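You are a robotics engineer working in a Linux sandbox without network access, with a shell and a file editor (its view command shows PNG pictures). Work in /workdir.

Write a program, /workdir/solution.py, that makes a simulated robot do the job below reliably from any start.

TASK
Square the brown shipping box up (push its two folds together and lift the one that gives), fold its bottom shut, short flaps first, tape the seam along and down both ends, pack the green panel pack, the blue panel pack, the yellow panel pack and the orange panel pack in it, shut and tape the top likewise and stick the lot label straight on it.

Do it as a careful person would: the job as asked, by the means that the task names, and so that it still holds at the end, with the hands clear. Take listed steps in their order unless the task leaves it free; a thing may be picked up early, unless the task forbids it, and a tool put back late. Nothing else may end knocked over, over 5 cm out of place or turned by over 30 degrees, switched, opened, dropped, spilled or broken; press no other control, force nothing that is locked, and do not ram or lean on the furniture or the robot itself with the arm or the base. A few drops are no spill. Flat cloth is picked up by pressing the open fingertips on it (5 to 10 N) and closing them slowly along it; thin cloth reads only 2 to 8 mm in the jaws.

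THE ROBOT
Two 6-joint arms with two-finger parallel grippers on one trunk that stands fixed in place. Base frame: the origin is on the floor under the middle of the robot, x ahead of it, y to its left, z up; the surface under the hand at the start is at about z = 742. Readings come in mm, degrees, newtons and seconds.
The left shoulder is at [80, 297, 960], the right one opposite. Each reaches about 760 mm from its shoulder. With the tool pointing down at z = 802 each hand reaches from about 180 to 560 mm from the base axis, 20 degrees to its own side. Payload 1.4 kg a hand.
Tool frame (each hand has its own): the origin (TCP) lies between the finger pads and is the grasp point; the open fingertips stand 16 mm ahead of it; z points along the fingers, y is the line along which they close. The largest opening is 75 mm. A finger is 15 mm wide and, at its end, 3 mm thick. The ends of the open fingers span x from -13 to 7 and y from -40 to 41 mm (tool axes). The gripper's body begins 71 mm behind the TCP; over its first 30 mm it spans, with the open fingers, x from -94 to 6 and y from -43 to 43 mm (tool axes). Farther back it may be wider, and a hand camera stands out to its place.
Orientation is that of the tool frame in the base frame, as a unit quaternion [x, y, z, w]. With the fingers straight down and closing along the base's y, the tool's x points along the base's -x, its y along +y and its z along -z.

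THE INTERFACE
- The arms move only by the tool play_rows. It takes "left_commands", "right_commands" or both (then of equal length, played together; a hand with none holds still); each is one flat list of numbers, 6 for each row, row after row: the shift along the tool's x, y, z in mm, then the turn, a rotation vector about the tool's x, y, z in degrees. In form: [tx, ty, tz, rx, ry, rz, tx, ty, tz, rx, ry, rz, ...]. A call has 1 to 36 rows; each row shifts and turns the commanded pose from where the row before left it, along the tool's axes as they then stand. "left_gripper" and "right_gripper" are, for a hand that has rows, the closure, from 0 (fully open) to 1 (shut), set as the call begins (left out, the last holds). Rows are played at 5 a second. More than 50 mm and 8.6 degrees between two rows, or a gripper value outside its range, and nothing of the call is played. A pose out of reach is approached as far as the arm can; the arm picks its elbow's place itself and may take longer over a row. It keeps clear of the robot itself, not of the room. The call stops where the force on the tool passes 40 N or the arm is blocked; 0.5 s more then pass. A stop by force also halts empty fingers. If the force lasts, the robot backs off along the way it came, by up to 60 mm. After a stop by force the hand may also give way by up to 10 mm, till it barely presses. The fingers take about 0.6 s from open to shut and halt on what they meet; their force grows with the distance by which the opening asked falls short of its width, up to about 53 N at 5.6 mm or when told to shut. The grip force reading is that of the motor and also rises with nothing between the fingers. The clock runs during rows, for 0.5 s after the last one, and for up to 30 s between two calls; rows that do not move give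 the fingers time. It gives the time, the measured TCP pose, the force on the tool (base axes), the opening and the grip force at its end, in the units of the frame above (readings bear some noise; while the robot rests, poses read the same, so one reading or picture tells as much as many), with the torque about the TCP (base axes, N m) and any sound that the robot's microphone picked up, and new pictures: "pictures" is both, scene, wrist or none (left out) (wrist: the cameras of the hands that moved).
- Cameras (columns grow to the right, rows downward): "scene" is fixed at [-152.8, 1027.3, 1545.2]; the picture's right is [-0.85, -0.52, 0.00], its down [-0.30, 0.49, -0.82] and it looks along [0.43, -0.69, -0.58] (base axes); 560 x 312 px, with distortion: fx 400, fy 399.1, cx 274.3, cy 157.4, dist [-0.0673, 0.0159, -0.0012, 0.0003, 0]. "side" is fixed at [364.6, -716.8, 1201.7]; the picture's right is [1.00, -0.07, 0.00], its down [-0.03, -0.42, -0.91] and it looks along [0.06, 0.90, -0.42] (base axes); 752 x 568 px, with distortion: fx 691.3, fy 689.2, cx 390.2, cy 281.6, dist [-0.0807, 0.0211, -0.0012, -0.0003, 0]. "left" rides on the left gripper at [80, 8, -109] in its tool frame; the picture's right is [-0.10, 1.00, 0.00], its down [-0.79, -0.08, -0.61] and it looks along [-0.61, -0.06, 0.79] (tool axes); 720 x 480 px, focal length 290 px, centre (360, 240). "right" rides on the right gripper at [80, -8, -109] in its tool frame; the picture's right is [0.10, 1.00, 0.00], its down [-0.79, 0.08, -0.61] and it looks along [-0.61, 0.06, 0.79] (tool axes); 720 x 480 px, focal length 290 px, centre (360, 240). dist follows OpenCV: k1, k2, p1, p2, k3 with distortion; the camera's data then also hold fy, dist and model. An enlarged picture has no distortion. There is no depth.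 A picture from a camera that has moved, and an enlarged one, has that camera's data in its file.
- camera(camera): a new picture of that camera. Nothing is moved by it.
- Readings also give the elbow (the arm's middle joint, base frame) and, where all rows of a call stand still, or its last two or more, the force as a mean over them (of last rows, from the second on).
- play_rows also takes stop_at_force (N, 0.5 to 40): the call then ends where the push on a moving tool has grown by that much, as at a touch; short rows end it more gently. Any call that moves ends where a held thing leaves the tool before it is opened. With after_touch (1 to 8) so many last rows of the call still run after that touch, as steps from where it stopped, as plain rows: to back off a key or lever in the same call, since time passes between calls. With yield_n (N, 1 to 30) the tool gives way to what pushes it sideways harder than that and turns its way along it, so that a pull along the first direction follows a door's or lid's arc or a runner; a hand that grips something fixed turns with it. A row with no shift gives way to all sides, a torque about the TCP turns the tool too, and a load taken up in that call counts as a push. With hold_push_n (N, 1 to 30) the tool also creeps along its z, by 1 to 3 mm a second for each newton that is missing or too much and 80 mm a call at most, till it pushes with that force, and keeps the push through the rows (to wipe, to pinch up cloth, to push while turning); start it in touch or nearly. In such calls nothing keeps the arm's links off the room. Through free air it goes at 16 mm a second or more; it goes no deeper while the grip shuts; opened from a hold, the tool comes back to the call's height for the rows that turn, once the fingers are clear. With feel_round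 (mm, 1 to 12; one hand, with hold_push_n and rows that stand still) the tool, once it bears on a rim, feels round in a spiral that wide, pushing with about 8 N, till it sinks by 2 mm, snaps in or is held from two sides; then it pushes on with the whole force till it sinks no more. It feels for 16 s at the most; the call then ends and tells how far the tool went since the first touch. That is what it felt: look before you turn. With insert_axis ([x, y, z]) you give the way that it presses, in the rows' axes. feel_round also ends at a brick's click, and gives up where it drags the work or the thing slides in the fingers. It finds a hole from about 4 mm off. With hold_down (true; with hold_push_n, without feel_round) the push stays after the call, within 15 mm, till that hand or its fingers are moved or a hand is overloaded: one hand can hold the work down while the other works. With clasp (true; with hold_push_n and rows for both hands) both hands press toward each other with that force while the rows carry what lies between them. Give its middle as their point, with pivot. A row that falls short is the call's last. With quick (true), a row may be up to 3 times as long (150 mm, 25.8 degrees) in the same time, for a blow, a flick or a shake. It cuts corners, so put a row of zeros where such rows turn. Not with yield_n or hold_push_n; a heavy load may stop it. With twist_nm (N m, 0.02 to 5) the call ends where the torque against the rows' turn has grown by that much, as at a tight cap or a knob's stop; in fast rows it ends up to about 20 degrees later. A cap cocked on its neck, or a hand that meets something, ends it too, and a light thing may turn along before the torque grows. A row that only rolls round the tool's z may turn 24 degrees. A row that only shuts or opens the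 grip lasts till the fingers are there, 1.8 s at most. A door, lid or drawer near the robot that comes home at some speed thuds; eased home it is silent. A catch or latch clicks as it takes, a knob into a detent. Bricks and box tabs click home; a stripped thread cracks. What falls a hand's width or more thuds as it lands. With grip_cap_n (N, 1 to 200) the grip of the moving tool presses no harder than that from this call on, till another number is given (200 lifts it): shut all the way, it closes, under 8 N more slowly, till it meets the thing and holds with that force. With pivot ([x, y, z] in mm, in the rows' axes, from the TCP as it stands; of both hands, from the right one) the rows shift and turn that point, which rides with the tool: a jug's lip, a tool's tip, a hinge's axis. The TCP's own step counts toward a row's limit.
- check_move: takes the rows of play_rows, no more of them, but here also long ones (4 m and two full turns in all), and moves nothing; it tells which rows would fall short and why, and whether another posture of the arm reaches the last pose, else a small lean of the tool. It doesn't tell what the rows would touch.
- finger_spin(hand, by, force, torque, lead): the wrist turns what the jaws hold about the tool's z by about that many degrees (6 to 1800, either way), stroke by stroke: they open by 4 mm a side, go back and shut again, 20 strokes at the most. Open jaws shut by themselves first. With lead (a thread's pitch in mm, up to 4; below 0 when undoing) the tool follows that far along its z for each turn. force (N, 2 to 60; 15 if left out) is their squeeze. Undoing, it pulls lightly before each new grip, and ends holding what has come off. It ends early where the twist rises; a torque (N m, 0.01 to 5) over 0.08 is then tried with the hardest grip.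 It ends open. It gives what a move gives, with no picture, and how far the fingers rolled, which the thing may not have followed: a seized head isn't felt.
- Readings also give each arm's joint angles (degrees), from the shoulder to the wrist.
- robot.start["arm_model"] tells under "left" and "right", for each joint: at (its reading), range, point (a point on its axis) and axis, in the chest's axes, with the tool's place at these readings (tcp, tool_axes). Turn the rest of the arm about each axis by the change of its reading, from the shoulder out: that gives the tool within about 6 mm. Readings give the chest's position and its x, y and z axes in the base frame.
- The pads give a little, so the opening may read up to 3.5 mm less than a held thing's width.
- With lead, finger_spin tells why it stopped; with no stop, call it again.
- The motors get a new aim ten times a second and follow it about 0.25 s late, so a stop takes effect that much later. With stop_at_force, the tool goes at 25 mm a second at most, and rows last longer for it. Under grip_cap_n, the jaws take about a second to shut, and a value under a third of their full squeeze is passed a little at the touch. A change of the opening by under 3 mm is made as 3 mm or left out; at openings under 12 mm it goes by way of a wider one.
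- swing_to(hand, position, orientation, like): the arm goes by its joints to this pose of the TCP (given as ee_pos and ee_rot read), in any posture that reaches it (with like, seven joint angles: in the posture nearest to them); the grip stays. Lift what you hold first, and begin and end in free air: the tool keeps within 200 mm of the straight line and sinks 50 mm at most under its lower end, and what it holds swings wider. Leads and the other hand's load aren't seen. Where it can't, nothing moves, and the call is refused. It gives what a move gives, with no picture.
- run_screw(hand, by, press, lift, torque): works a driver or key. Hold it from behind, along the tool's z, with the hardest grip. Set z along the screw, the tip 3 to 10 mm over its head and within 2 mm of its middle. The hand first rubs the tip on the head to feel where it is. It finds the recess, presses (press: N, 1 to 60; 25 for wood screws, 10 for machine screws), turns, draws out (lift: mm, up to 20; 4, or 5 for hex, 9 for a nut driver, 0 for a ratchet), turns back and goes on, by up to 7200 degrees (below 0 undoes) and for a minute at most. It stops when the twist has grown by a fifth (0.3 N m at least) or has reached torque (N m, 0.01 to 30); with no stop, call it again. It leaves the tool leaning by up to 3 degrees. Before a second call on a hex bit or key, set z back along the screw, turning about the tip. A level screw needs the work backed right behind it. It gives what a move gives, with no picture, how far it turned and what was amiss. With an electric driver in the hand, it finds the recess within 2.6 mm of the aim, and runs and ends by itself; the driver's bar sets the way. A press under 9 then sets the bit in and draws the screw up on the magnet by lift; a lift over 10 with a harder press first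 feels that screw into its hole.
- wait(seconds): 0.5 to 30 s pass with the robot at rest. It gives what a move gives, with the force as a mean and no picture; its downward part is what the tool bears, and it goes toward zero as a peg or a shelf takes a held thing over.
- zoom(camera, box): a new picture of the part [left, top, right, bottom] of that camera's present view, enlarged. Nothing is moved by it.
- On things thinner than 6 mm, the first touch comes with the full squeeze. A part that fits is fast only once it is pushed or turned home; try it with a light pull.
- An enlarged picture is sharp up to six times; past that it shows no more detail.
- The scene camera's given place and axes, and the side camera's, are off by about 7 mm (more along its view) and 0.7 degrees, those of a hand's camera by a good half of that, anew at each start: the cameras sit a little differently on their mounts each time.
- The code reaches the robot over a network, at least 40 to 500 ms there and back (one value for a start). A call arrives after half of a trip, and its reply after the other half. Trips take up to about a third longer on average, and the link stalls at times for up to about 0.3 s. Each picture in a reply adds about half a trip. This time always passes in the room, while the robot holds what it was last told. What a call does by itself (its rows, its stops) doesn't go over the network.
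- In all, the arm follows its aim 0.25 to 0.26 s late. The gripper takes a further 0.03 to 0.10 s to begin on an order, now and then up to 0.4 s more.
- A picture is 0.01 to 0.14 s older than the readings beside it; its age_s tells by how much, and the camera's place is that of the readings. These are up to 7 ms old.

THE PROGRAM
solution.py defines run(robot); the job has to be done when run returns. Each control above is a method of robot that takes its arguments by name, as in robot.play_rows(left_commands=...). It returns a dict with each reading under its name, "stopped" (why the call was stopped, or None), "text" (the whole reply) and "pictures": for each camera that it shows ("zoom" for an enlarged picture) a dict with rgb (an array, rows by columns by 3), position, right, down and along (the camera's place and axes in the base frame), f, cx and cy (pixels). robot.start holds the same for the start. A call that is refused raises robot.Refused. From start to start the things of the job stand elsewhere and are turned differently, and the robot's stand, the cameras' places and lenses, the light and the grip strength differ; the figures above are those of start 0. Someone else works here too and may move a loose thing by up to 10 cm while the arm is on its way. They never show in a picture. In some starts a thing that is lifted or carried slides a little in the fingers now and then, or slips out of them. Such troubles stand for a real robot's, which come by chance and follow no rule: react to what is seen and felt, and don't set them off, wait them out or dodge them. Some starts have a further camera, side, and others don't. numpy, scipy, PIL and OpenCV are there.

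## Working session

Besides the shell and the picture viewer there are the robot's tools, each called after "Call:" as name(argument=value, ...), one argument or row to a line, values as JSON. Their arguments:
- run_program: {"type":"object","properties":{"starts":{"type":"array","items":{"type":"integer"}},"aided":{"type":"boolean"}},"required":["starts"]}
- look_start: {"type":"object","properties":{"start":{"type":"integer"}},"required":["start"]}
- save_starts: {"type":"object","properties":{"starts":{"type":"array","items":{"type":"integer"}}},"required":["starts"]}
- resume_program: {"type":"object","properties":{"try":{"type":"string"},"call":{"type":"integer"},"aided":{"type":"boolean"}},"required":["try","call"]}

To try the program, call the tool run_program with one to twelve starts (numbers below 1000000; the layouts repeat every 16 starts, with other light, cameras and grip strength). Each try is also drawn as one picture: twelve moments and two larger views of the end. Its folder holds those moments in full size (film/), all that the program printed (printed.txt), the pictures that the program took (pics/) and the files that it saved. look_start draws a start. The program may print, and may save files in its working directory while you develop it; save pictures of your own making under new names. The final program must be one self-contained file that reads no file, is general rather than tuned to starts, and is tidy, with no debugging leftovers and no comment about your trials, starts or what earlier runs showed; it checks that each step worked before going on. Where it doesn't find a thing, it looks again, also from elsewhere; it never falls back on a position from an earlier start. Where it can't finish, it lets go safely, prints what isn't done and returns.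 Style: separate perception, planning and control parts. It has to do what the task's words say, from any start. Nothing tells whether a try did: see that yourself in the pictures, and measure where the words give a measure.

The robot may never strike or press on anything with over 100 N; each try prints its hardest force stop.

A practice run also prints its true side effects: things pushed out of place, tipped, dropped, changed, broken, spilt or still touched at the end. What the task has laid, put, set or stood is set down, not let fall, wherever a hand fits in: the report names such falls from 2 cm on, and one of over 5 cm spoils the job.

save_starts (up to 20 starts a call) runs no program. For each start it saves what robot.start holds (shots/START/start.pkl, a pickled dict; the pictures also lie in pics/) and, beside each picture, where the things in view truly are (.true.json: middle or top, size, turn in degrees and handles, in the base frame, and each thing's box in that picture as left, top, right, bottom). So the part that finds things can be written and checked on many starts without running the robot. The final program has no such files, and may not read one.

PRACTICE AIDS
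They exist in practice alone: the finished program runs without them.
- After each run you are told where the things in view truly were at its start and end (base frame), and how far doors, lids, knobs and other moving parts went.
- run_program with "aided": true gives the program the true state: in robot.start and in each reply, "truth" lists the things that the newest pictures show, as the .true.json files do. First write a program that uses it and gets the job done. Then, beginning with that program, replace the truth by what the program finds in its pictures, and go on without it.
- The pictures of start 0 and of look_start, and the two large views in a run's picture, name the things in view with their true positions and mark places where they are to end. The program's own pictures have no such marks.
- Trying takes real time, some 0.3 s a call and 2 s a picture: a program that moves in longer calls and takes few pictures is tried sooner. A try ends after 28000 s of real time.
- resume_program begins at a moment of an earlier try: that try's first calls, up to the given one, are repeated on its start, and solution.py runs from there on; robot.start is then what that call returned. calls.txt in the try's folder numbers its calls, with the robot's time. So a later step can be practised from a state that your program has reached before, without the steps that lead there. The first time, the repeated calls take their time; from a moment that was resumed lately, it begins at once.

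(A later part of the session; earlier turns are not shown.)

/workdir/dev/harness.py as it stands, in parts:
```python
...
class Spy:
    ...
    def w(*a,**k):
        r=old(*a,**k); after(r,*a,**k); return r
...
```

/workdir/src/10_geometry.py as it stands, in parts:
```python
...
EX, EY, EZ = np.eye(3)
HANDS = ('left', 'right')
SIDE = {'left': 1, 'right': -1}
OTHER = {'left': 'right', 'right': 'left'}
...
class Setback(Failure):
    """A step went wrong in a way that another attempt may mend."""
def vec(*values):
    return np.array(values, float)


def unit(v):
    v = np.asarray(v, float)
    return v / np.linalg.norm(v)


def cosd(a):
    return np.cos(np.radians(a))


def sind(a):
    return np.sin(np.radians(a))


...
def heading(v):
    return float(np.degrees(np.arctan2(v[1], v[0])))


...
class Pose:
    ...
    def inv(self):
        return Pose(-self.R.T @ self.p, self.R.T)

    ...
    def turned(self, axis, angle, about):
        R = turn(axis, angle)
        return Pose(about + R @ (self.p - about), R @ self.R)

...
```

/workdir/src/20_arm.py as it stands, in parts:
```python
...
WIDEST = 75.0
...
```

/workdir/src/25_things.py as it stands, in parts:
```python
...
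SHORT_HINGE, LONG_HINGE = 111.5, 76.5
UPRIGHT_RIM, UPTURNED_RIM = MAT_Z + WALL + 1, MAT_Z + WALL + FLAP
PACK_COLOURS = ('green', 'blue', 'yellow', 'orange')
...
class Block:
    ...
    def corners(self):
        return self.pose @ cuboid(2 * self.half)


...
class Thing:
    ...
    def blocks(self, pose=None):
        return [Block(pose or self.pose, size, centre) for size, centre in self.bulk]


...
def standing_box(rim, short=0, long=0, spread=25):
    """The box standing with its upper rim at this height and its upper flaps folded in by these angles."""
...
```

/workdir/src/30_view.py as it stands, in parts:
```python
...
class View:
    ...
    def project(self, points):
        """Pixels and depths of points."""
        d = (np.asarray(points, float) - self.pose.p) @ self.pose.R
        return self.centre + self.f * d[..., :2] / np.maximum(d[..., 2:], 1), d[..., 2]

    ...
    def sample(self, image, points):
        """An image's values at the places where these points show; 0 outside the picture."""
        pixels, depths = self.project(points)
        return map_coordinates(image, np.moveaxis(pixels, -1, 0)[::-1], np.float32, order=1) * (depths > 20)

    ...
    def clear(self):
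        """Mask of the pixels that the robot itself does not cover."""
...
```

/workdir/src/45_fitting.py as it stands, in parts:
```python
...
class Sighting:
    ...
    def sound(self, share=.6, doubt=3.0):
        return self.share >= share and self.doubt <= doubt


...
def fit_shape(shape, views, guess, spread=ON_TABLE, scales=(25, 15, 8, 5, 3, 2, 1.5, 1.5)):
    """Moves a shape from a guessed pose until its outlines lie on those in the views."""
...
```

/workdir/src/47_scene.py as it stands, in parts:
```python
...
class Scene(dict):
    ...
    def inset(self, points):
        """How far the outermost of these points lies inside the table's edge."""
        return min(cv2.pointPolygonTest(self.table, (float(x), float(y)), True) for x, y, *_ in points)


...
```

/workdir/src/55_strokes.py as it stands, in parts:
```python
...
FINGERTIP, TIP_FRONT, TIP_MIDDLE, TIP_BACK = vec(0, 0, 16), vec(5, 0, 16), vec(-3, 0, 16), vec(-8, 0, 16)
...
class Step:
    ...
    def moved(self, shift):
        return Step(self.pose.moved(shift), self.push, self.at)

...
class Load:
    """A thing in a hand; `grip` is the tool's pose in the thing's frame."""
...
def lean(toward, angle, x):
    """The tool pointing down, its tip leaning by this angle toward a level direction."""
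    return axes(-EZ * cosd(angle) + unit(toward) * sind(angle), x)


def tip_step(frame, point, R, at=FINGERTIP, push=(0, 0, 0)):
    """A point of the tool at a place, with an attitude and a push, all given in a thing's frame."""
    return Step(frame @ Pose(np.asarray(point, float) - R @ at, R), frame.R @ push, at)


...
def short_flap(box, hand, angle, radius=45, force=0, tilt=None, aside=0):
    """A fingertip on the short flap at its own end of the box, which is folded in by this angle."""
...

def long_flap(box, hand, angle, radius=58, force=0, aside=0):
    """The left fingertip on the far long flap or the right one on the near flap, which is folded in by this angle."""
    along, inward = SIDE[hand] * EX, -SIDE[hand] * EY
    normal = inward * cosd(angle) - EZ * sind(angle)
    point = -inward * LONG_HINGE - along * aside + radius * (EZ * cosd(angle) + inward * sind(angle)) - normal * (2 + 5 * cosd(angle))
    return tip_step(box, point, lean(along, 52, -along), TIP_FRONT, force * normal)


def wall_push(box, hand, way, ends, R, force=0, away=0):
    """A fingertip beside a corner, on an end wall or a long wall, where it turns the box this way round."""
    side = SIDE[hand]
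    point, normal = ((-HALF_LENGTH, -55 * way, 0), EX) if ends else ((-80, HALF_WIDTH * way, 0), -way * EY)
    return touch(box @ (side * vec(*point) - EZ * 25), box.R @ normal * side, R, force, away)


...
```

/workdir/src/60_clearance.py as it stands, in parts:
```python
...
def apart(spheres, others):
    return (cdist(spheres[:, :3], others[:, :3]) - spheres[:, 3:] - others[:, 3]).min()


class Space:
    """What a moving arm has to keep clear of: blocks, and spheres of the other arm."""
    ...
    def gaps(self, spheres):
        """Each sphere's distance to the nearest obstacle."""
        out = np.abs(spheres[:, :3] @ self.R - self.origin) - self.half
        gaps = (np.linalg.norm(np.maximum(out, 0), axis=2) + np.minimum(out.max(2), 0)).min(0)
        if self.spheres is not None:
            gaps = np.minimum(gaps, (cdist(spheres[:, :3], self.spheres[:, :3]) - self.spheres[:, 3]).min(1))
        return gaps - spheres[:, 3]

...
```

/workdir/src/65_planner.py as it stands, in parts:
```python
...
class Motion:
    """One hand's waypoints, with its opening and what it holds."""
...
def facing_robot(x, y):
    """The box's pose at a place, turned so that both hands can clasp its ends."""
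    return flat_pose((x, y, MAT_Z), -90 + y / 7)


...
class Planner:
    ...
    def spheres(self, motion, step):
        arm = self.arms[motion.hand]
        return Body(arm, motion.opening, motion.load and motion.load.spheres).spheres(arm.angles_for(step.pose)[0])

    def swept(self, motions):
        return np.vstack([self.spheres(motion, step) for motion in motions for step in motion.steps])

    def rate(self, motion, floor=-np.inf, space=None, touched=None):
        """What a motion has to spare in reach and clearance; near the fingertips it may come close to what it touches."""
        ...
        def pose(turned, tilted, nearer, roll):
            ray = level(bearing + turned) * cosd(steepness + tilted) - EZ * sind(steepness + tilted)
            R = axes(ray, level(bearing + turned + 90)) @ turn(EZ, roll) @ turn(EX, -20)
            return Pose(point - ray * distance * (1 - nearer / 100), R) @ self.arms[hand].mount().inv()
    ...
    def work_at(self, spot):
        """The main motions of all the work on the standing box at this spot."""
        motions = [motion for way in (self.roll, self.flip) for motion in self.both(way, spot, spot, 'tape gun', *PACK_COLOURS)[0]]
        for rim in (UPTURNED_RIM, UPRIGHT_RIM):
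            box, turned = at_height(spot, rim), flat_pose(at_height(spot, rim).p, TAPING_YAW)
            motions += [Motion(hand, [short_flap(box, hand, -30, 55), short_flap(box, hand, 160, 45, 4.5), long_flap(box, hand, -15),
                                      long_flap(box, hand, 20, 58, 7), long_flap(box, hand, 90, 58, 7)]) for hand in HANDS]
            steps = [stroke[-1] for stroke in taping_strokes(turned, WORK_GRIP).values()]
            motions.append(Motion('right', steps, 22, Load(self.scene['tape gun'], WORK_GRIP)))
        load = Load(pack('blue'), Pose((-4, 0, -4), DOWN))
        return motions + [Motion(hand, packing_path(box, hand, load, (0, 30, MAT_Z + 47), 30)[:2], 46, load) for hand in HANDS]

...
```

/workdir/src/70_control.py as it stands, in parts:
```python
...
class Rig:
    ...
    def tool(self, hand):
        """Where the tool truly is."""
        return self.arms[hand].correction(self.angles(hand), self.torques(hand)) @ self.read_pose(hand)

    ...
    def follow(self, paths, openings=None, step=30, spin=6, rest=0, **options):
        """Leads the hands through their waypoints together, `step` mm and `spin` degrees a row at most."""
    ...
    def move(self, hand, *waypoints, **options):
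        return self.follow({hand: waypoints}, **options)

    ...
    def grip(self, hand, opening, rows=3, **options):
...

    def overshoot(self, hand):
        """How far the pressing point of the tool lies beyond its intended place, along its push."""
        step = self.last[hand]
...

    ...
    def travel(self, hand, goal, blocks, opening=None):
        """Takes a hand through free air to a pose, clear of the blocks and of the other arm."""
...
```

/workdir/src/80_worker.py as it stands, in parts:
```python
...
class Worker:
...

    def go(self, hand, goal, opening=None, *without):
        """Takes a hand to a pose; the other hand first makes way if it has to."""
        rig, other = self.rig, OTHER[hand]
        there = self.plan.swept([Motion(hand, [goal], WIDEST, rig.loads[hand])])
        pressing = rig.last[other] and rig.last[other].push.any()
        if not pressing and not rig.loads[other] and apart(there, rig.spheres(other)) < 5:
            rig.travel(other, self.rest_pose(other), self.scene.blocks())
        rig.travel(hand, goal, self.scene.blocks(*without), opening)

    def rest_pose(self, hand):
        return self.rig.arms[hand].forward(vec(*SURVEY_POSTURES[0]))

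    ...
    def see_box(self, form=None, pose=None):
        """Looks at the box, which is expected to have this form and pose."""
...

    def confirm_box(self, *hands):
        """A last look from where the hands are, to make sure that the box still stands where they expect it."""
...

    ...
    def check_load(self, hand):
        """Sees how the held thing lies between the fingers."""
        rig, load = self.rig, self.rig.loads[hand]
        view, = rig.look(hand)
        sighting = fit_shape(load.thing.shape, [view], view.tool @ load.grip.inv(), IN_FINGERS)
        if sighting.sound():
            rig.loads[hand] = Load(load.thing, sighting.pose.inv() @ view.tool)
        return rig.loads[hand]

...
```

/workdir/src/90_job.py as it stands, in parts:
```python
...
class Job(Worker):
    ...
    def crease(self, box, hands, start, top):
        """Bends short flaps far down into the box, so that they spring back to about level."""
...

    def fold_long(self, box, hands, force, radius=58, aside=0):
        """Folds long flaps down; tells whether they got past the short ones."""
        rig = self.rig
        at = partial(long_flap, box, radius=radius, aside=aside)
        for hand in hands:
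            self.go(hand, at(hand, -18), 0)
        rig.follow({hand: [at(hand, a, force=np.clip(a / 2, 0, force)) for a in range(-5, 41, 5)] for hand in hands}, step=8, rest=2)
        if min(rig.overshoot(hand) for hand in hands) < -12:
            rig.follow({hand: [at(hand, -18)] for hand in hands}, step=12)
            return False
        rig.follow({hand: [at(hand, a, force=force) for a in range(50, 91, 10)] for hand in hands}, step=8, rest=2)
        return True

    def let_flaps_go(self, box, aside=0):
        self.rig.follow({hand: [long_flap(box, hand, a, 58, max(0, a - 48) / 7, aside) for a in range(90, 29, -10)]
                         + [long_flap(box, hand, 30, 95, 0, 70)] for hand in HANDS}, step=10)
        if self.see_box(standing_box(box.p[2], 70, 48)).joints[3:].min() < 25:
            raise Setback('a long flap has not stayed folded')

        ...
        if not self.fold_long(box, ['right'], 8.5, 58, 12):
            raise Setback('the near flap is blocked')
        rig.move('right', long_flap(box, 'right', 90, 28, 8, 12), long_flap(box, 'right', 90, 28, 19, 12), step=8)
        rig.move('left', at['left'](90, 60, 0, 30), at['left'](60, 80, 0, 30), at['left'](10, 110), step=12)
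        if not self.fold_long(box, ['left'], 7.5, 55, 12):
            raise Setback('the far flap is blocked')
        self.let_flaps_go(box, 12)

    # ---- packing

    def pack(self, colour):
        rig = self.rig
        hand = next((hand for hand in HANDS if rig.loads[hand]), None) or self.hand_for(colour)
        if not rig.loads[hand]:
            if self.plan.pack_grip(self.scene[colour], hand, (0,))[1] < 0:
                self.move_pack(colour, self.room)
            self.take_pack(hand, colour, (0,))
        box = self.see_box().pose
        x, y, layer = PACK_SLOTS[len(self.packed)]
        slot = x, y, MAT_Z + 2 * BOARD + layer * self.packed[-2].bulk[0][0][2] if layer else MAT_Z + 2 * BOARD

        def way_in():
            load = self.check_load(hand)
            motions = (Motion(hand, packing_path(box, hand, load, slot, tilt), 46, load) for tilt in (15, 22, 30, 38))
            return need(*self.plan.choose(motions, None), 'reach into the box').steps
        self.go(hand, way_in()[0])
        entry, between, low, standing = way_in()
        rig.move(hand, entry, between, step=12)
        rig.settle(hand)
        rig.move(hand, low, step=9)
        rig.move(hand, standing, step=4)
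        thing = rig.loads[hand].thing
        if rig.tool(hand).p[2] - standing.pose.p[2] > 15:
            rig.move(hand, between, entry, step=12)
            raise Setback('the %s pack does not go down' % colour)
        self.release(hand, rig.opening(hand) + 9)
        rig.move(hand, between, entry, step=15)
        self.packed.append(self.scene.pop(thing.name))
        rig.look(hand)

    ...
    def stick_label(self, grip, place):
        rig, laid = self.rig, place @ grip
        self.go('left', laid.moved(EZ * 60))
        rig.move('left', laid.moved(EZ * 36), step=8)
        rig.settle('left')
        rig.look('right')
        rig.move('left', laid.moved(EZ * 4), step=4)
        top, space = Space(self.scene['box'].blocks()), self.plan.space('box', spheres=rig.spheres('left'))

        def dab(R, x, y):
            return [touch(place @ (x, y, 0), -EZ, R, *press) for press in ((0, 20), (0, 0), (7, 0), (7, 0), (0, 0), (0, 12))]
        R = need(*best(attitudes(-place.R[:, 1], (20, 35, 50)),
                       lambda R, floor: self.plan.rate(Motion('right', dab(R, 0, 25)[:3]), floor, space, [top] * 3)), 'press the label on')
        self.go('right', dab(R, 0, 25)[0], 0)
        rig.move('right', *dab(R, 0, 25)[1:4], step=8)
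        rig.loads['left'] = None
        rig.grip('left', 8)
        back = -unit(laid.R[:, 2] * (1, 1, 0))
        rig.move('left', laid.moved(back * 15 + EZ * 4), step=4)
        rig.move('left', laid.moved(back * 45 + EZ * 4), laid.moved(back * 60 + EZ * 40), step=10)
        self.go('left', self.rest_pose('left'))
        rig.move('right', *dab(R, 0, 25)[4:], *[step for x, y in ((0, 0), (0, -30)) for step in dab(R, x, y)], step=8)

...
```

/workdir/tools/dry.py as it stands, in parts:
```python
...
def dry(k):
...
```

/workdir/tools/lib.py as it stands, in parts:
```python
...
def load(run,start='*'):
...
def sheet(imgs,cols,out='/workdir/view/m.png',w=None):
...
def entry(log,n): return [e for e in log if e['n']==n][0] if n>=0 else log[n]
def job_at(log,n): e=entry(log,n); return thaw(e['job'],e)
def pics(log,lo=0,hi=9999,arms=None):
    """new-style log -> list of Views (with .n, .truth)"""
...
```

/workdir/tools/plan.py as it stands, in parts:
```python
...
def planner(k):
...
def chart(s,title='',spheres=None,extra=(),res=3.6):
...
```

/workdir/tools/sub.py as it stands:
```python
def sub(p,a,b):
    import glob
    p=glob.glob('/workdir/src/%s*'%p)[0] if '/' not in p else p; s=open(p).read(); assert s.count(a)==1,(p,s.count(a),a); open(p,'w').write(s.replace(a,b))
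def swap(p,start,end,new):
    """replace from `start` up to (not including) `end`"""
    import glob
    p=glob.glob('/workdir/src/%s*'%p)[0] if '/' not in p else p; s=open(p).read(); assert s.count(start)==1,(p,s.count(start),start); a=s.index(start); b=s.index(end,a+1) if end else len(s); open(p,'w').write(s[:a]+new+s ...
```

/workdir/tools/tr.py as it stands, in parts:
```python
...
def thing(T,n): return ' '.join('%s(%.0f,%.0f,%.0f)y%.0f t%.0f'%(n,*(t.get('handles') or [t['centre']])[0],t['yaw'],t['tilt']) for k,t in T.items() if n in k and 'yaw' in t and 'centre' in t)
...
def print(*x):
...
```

View /workdir/view/m.png

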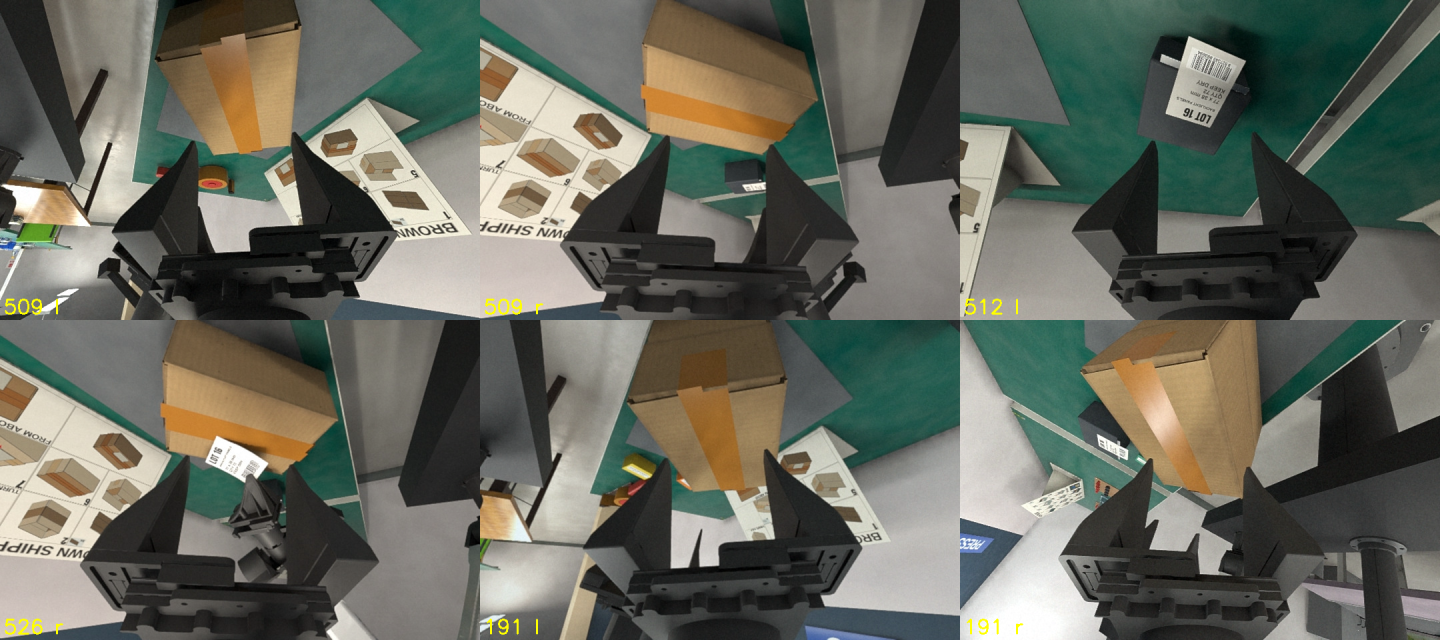

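```bash
cd /workdir; cat > /tmp/p4.py <<'EOF'
exec(open('/workdir/tools/sub.py').read())
sub('80','''        if sighting.sound():
            rig.loads[hand] = Load(''','''        if sighting.share > .35:
            rig.loads[hand] = Load(''')
swap('80','    def go(self','    def rest_pose(','''    def go(self, hand, goal, opening=None, then=()):
        """Takes a hand to a pose; the other hand first makes way for that and for the waypoints that follow."""
        rig, other = self.rig, OTHER[hand]
        there = self.plan.swept([Motion(hand, [goal, *then], WIDEST, rig.loads[hand])])
        pressing = rig.last[other] and rig.last[other].push.any()
        if not pressing and not rig.loads[other] and apart(there, rig.spheres(other)) < (30 if then else 5):
            rig.travel(other, self.rest_pose(other), self.scene.blocks())
        rig.travel(hand, goal, self.scene.blocks(), opening)

''')
swap('90','    def fold_long(','    def let_flaps_go(','''    def fold_long(self, box, hands):
        """Folds long flaps down, leading each by a little and pressing as hard as its crease asks; tells whether they went."""
        rig, at = self.rig, partial(long_flap, box.pose)
        aims = {hand: box.joints[4 if hand == 'left' else 3] + 15 for hand in hands}
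        forces = dict.fromkeys(hands, 5.5)
        for hand in hands:
            self.go(hand, at(hand, -18), 0)
        rig.follow({hand: [at(hand, aims[hand] - 18)] for hand in hands}, step=10)
        for _ in range(16):
            rig.follow({hand: [at(hand, aims[hand], forces[hand])] for hand in hands}, step=8)
            lags = {hand: -rig.overshoot(hand) for hand in hands}
            least = min(aims[hand] - lags[hand] for hand in hands)
            if min(lags.values()) < -30 or max(forces.values()) > 13:
                break
            for hand in hands:
                aims[hand] = min(aims[hand] - lags[hand] + 13, least + 20, 90)
                forces[hand] += lags[hand] / 7
            if least > 68:
                rig.follow({hand: [at(hand, 90, forces[hand] + 1)] for hand in hands}, step=8, rest=2)
                return True
        rig.follow({hand: [at(hand, min(aims[hand], 45), radius=80), at(hand, 0, radius=110)] for hand in hands}, step=12)
        return False

''')
swap('55','def long_flap(','def wall_push(','''def long_flap(box, hand, angle, force=0, radius=56, aside=7):
    """The left fingertip on the far long flap or the right one on the near flap, which is folded in by this angle."""
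    along, inward = SIDE[hand] * EX, -SIDE[hand] * EY
    normal = inward * cosd(angle) - EZ * sind(angle)
    point = -inward * LONG_HINGE - along * aside + radius * (EZ * cosd(angle) + inward * sind(angle)) - normal * (3 + 3 * cosd(angle))
    return tip_step(box, point, lean(along, 52, -along), TIP_FRONT, force * normal)


''')
swap('90','    def let_flaps_go(','    # ---- packing','''    def let_flaps_go(self, box):
        self.rig.follow({hand: [long_flap(box, hand, a, max(0, a - 48) / 7) for a in range(90, 29, -10)]
                         + [long_flap(box, hand, 30, 0, 95, 70)] for hand in HANDS}, step=10)
        if self.see_box(standing_box(box.p[2], 80, 48)).joints[3:].min() < 35:
            raise Setback('a long flap has not stayed folded')

    def fold_bottom(self):
        box = self.see_box()
        if box.joints[3:].max() < 20:
            for hand in HANDS:
                self.go(hand, short_flap(box.pose, hand, -30, 55), 0)
            self.confirm_box()
            self.crease(box.pose, HANDS, -10, 166)
            box = self.see_box(standing_box(UPTURNED_RIM, 85, 0))
        if not self.fold_long(box, HANDS):
            raise Setback('the long flaps are blocked')
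        self.let_flaps_go(box.pose)

    def fold_top(self):
        """The packs leave room to crease the right short flap only; the left one is held down till a long flap covers it."""
        rig, box = self.rig, self.see_box()
        at = {'left': partial(short_flap, box.pose, 'left', aside=28), 'right': partial(short_flap, box.pose, 'right')}
        short_first = box.joints[3:].max() < 20
        if short_first:
            for hand in HANDS:
                self.go(hand, at[hand](-30, 55), 0)
            self.confirm_box()
            rig.follow({hand: [at[hand](a, force=np.clip(a / 5, 0, 4.5)) for a in range(-10, 91, 10)] for hand in HANDS}, step=10)
            rig.move('left', at['left'](96, 40, 5, 19), at['left'](96, 40, 14, 19), step=8)
            self.crease(box.pose, ['right'], 100, 166)
            rig.move('left', at['left'](96, 40, 0, 25), at['left'](96, 60, 0, 30), at['left'](96, 60, 19, 30), step=8)
        if not self.fold_long(box, ['right']):
            raise Setback('the near flap is blocked')
        rig.move('right', *[long_flap(box.pose, 'right', 90, force, 38, 17) for force in (8, 19)], step=8)
        if short_first:
            rig.move('left', at['left'](90, 60, 0, 30), at['left'](60, 80, 0, 30), at['left'](10, 110), step=12)
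        if not self.fold_long(box, ['left']):
            raise Setback('the far flap is blocked')
        self.let_flaps_go(box.pose)

''')
sub('90','''        self.go(hand, way_in()[0])
''','''        entry, *inside = way_in()
        self.go(hand, entry, then=inside)
''')
sub('90','''        rig.move('left', laid.moved(EZ * 4), step=4)
        top,''','''        rig.move('left', laid.moved(EZ * 4), step=4)
        rig.loads['left'] = None
        top,''')
sub('90','''        rig.loads['left'] = None
        rig.grip('left', 8)''','''        rig.grip('left', 8)''')
EOF
python3 /tmp/p4.py; cat > tools/dry_patch.py <<'EOF'
EOF
./build.py; cat > tools/dryall.sh <<'EOF'
#!/bin/bash
# dry-run layouts in two processes
L=${@:-0 1 2 3 4 5 6 7 8 9 10 11 12 13 14 15}
echo $L | tr ' ' '\n' | OMP_NUM_THREADS=1 OPENBLAS_NUM_THREADS=1 xargs -P2 -I{} sh -c 'python3 /workdir/tools/dry.py {} > /tmp/dry_{}.txt 2>&1'
for k in $L; do cat /tmp/dry_$k.txt | cut -c1-150 | awk '{k=$0; sub(/^\[[0-9]+\]/,"",k); if(!(k in s)){s[k]=1; print}}' | grep -v "persist:\|^\[[0-9]*\] \['" | tail -9; done
EOF
chmod +x tools/dryall.sh; time tools/dryall.sh
cat > /tmp/lb.py <<'EOF'
exec(open('/workdir/tools/lib.py').read())
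L=load(68,44); v=pics(L,526,526)[0]; j=job_at(L,526); g=j.rig; ld=g.loads['left']; guess=g.tool('left')@ld.grip.inv(); print(guess.p,guess.yaw,ld.grip.p)
for droop in(10,20,30):
    f=fit_shape(ld.thing.shape,[v],guess.turned(guess.R[:,0],-droop,guess@(0,-34,0)),vec(8,8,4,10,8,12)); print(f.pose.p,f.pose.yaw,heading(f.pose.R[:,1])-90,f.pose.R[2].round(2)*57,f.share,f.doubt)
print(entry(L,526)['truth']['lot label'])
EOF
python3 /tmp/lb.py
```

```text
== layout 0
[38] Trying again: there is no room or reach to work on the box.
[116] EXC step 0 Setback('there is no room or reach to work on the box')
   cpu 12
== layout 1
[38] Trying again: there is no room or reach to work on the box.
[116] EXC step 0 Setback('there is no room or reach to work on the box')
   cpu 12
== layout 2
[38] Trying again: there is no room or reach to work on the box.
[116] EXC step 0 Setback('there is no room or reach to work on the box')
   cpu 15
== layout 3
[38] Trying again: there is no room or reach to work on the box.
[116] EXC step 0 Setback('there is no room or reach to work on the box')
   cpu 16
== layout 4
[38] Trying again: there is no room or reach to work on the box.
[116] EXC step 0 Setback('there is no room or reach to work on the box')
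   cpu 16
== layout 5
[38] Trying again: there is no room or reach to work on the box.
[116] EXC step 0 Setback('there is no room or reach to work on the box')
   cpu 14
== layout 6
[38] Trying again: there is no room or reach to work on the box.
[116] EXC step 0 Setback('there is no room or reach to work on the box')
   cpu 14
== layout 7
[38] Trying again: there is no room or reach to work on the box.
[116] EXC step 0 Setback('there is no room or reach to work on the box')
   cpu 17
== layout 8
[38] Trying again: there is no room or reach to work on the box.
[116] EXC step 0 Setback('there is no room or reach to work on the box')
   cpu 16
== layout 9
[38] Trying again: there is no room or reach to work on the box.
[116] EXC step 0 Setback('there is no room or reach to work on the box')
   cpu 12
== layout 10
[38] Trying again: there is no room or reach to work on the box.
[116] EXC step 0 Setback('there is no room or reach to work on the box')
   cpu 12
== layout 11
[38] Trying again: there is no room or reach to work on the box.
[116] EXC step 0 Setback('there is no room or reach to work on the box')
   cpu 12
== layout 12
[38] Trying again: there is no room or reach to work on the box.
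[116] EXC step 0 Setback('there is no room or reach to work on the box')
   cpu 12
== layout 13
[38] Trying again: there is no room or reach to work on the box.
[116] EXC step 0 Setback('there is no room or reach to work on the box')
   cpu 14
== layout 14
[38] Trying again: there is no room or reach to work on the box.
[116] EXC step 0 Setback('there is no room or reach to work on the box')
   cpu 13
== layout 15
[38] Trying again: there is no room or reach to work on the box.
[116] EXC step 0 Setback('there is no room or reach to work on the box')
   cpu 12
[438.   27.  882.9] -139.40160049634594 [-15.5 -40.    4. ]
[431.9  21.3 873. ] -142.89482366702896 -141.82974890801302 [ -4.6 -12.5  55.3] 0.7434712314260532 4.202128069412326
[433.1  23.4 870. ] -145.3249658079933 -142.0393705882936 [-10.8 -16.5  53.6] 1.0000000000000007 3.584348767540586
[433.2  25.8 864.8] -141.32793269608217 -140.01112893879224 [ -3.4 -18.8  53.6] 0.7361282524628023 6.140357869823877
{'name': 'lot label', 'centre': [438.0, 26.0, 868.0], 'size': [60.0, 90.0, 0.0], 'yaw': -145.0, 'tilt': 24, 'foot_top_z': [846.0, 889.0]}
real	1m55.735s
user	3m46.257s
sys	0m1.065s
```

```bash
cd /workdir; python3 - <<'EOF'
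exec(open('/workdir/tools/sub.py').read())
sub('65','long_flap(box, hand, 20, 58, 7), long_flap(box, hand, 90, 58, 7)','long_flap(box, hand, 20, 7), long_flap(box, hand, 90, 7)')
EOF
./build.py; time tools/dryall.sh | grep -v cpu
```

```text
== layout 0
[234] Trying again: there is no room or reach to reach into the box.
[242] EXC step 7 Setback('there is no room or reach to reach into the box')
== layout 1
[406] reached step 14 t 1010.0
== layout 2
[238] Trying again: there is no room or reach to reach into the box.
[246] EXC step 7 Setback('there is no room or reach to reach into the box')
== layout 3
[38] Trying again: there is no room or reach to work on the box.
[116] EXC step 0 Setback('there is no room or reach to work on the box')
== layout 4
[249] Trying again: there is no room or reach to reach into the box.
[257] EXC step 7 Setback('there is no room or reach to reach into the box')
== layout 5
[433] reached step 14 t 1066.1
== layout 6
[433] reached step 14 t 1066.3
== layout 7
[129] Trying again: there is no room or reach to stand the box up.
[145] EXC step 2 Setback('there is no room or reach to stand the box up')
== layout 8
[400] reached step 14 t 1006.8
== layout 9
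[428] reached step 14 t 1060.4
== layout 10
[450] reached step 14 t 1102.4
== layout 11
[434] reached step 14 t 1075.6
== layout 12
[405] reached step 14 t 1023.5
== layout 13
[251] Trying again: there is no room or reach to reach into the box.
[259] EXC step 7 Setback('there is no room or reach to reach into the box')
== layout 14
[423] reached step 14 t 1030.5
== layout 15
[407] reached step 14 t 1021.7
real	2m37.104s
user	5m8.190s
sys	0m2.166s
```

```bash
cd /workdir; cat >> tools/plan.py <<'EOF'
def why(P,motion,without=('box','tape gun',*PACK_COLOURS)):
    r=P.rate(motion); worst=(r,'reach')
    obs={'table':P.scene.fixed[:1],'trunk':P.scene.fixed[1:2],'card':P.scene.fixed[2:3],**{n:t.blocks() for n,t in P.scene.items() if n not in without and t.pose}}
    for k,st in enumerate(motion.steps):
        sp=P.spheres(motion,st)
        for n,b in obs.items():
            g=Space(b).gaps(sp); i=g.argmin(); part='fing' if i<38 else 'body' if i<53 else 'cam' if i<59 else 'load' if i<len(sp)-17 else 'wrist' if i<len(sp)-13 else 'arm'
            worst=min(worst,(g[i],'%s/%s@%d'%(n.split()[-1],part,k)))
    return worst
EOF
cat > /tmp/ws.py <<'EOF'
exec(open('/workdir/tools/plan.py').read())
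names='rollL rollR flipL flipR botL botR tapeB topL topR tapeT packL packR'.split()
ims=[]
for k in (0,2,3,4,7,8,13):
    P=planner(k); res=[]
    for x,y in itertools.product((350,365,380,395,410,425),(20,0,-20,-40,-60,-80)):
        spot=facing_robot(x,y); ws=[why(P,m) for m in P.work_at(spot)]; ins=P.scene.inset([spot.p])-80
        res.append((min(ins,min(ws)[0]),x,y,' '.join('%s %.0f %s;'%(n,*w) for n,w in zip(names,ws) if w[0]<8)+(' inset %.0f'%ins if ins<8 else '')))
    print(k,'feeder',(P.scene['lot label'].pose@(0,38,0))[:2],'card',(P.scene.fixed[2].pose@(-28,0,-165))[:2],round(P.scene.fixed[2].pose.yaw))
    for r in sorted(res)[::-1][:3]: print('   %.0f %d %d %s'%r)
    ims.append(chart(P.scene,k))
sheet(ims,3)
EOF
python3 /tmp/ws.py
```

```text
0 feeder [437.3 434.5] card [642.3  80.5] 6
   19 425 20 
   12 410 20 
   12 410 0 
2 feeder [425.6 314.8] card [709.7  70. ] 1
   1 395 -60 botL 1 reach; tapeT 6 trunk/body@4;
   -0 380 -60 flipR 3 reach; tapeT -0 trunk/cam@4;
   -4 380 -40 rollL -4 label/cam@0; flipL -3 label/cam@0; tapeT 0 trunk/cam@4;
3 feeder [431.  251.7] card [ 567.8 -106.2] -7
   -15 410 -60 rollL -15 label/cam@12; flipL -4 reach; botL -3 reach; packL 6 reach;
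   -15 425 -40 rollL -15 label/cam@12; flipL -8 label/body@16; botL 1 reach; tapeT 3 card/load@0;
   -16 395 -80 rollL -12 label/cam@15; flipL 0 reach; flipR -16 reach; botL -9 reach; tapeT 5 trunk/body@4; packL -1 reach;
4 feeder [468. 294.] card [645.9 -37.8] -7
   -2 395 -60 rollL -2 label/cam@0; flipL -1 label/cam@0; flipR 4 reach; botL 7 reach; tapeT 6 trunk/body@4;
   -7 380 -60 rollL 0 label/cam@0; rollR 5 reach; flipL 0 label/cam@0; flipR -7 reach; tapeT -0 trunk/cam@4;
   -12 410 -60 rollL -3 label/cam@0; flipL 3 reach; botL -12 reach; packL -3 reach;
7 feeder [527.9 225.1] card [666.4 -92.2] -10
   -0 380 20 flipL -0 label/fing@12; tapeT 1 trunk/cam@4;
   -11 395 20 rollL 7 label/cam@1; flipL -11 label/fing@12; tapeT 7 trunk/body@4;
   -11 380 0 rollL 7 label/cam@1; flipL -11 label/body@12; tapeT 1 trunk/cam@4;
8 feeder [492.3 315.8] card [580.5  -6.3] -4
   -5 380 -40 rollL -5 label/cam@0; flipR 5 reach; tapeT -0 trunk/cam@4;
   -6 395 -60 rollL 7 label/cam@0; flipL 8 reach; flipR -6 reach; botL -5 reach; tapeT 5 trunk/body@4; packL 3 reach;
   -13 410 -40 rollL -13 label/cam@15; flipL 5 reach; botL 0 reach;
13 feeder [437.  339.8] card [617.8  -2.7] 5
   6 395 -40 rollL 7 label/cam@15; tapeT 6 trunk/body@4;
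   0 380 -40 rollL 2 label/cam@15; tapeT 0 trunk/cam@4;
   -0 380 -60 flipR 1 reach; tapeT -0 trunk/cam@4;
```

View /workdir/view/m.png

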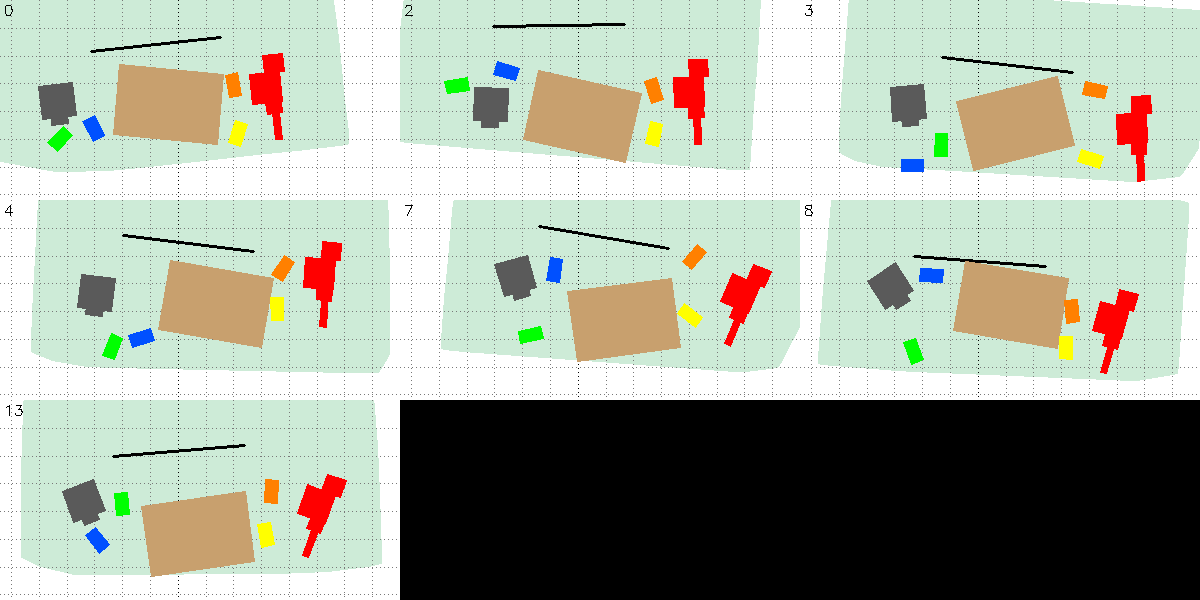

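```bash
cd /workdir; cat > /tmp/fd.py <<'EOF'
exec(open('/workdir/tools/lib.py').read())
L=load(68,44); T=L[-1]['truth']; print(T['label feeder'])
j=job_at(L,513); lab=j.scene['lot label']; ims=[]
vs=[v for v in pics(L,0,513) if v.sample(v.clear.astype(np.float32),lab.blocks()[0].corners()).min()>.9]
vs.sort(key=lambda v:np.linalg.norm(v.pose.p-lab.pose.p)); ch=[]
for v in vs:
    d=unit(v.pose.p-lab.pose.p)
    if all(d@c<.95 for c in ch) and len(ch)<6:
        ch.append(d); px=v.project(lab.blocks()[0].corners())[0]; c=px.mean(0); s=np.ptp(px,axis=0).max()*.55; k=200/s
        im=cv2.warpAffine(v.rgb,np.array([[k,0,200-k*c[0]],[0,k,200-k*c[1]]]),(400,400),flags=cv2.INTER_CUBIC); im=np.uint8(255*(im/255)**.6)
        q=np.round((px-c)*k+200).astype(int)
        for a in range(8):
            for b in(1,2,4):
                if not a&b: cv2.line(im,tuple(q[a].tolist()),tuple(q[a+b].tolist()),(255,0,255),1)
        ims.append(im); print(lab.pose.inv()@v.pose.p)
sheet(ims,3)
EOF
python3 /tmp/fd.py
```

```text
{'name': 'label feeder', 'centre': [533.0, 380.0, 777.0], 'size': [120.0, 118.0, 75.0], 'yaw': -100.0, 'tilt': 0, 'foot_top_z': [740.0, 815.0]}
[  40.4 -101.6  203.1]
[  82.  -325.3  318.1]
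[ 298.1 -224.3  301.1]
[615.8 -12.4 172.4]
[628.4 120.7   7.4]
```

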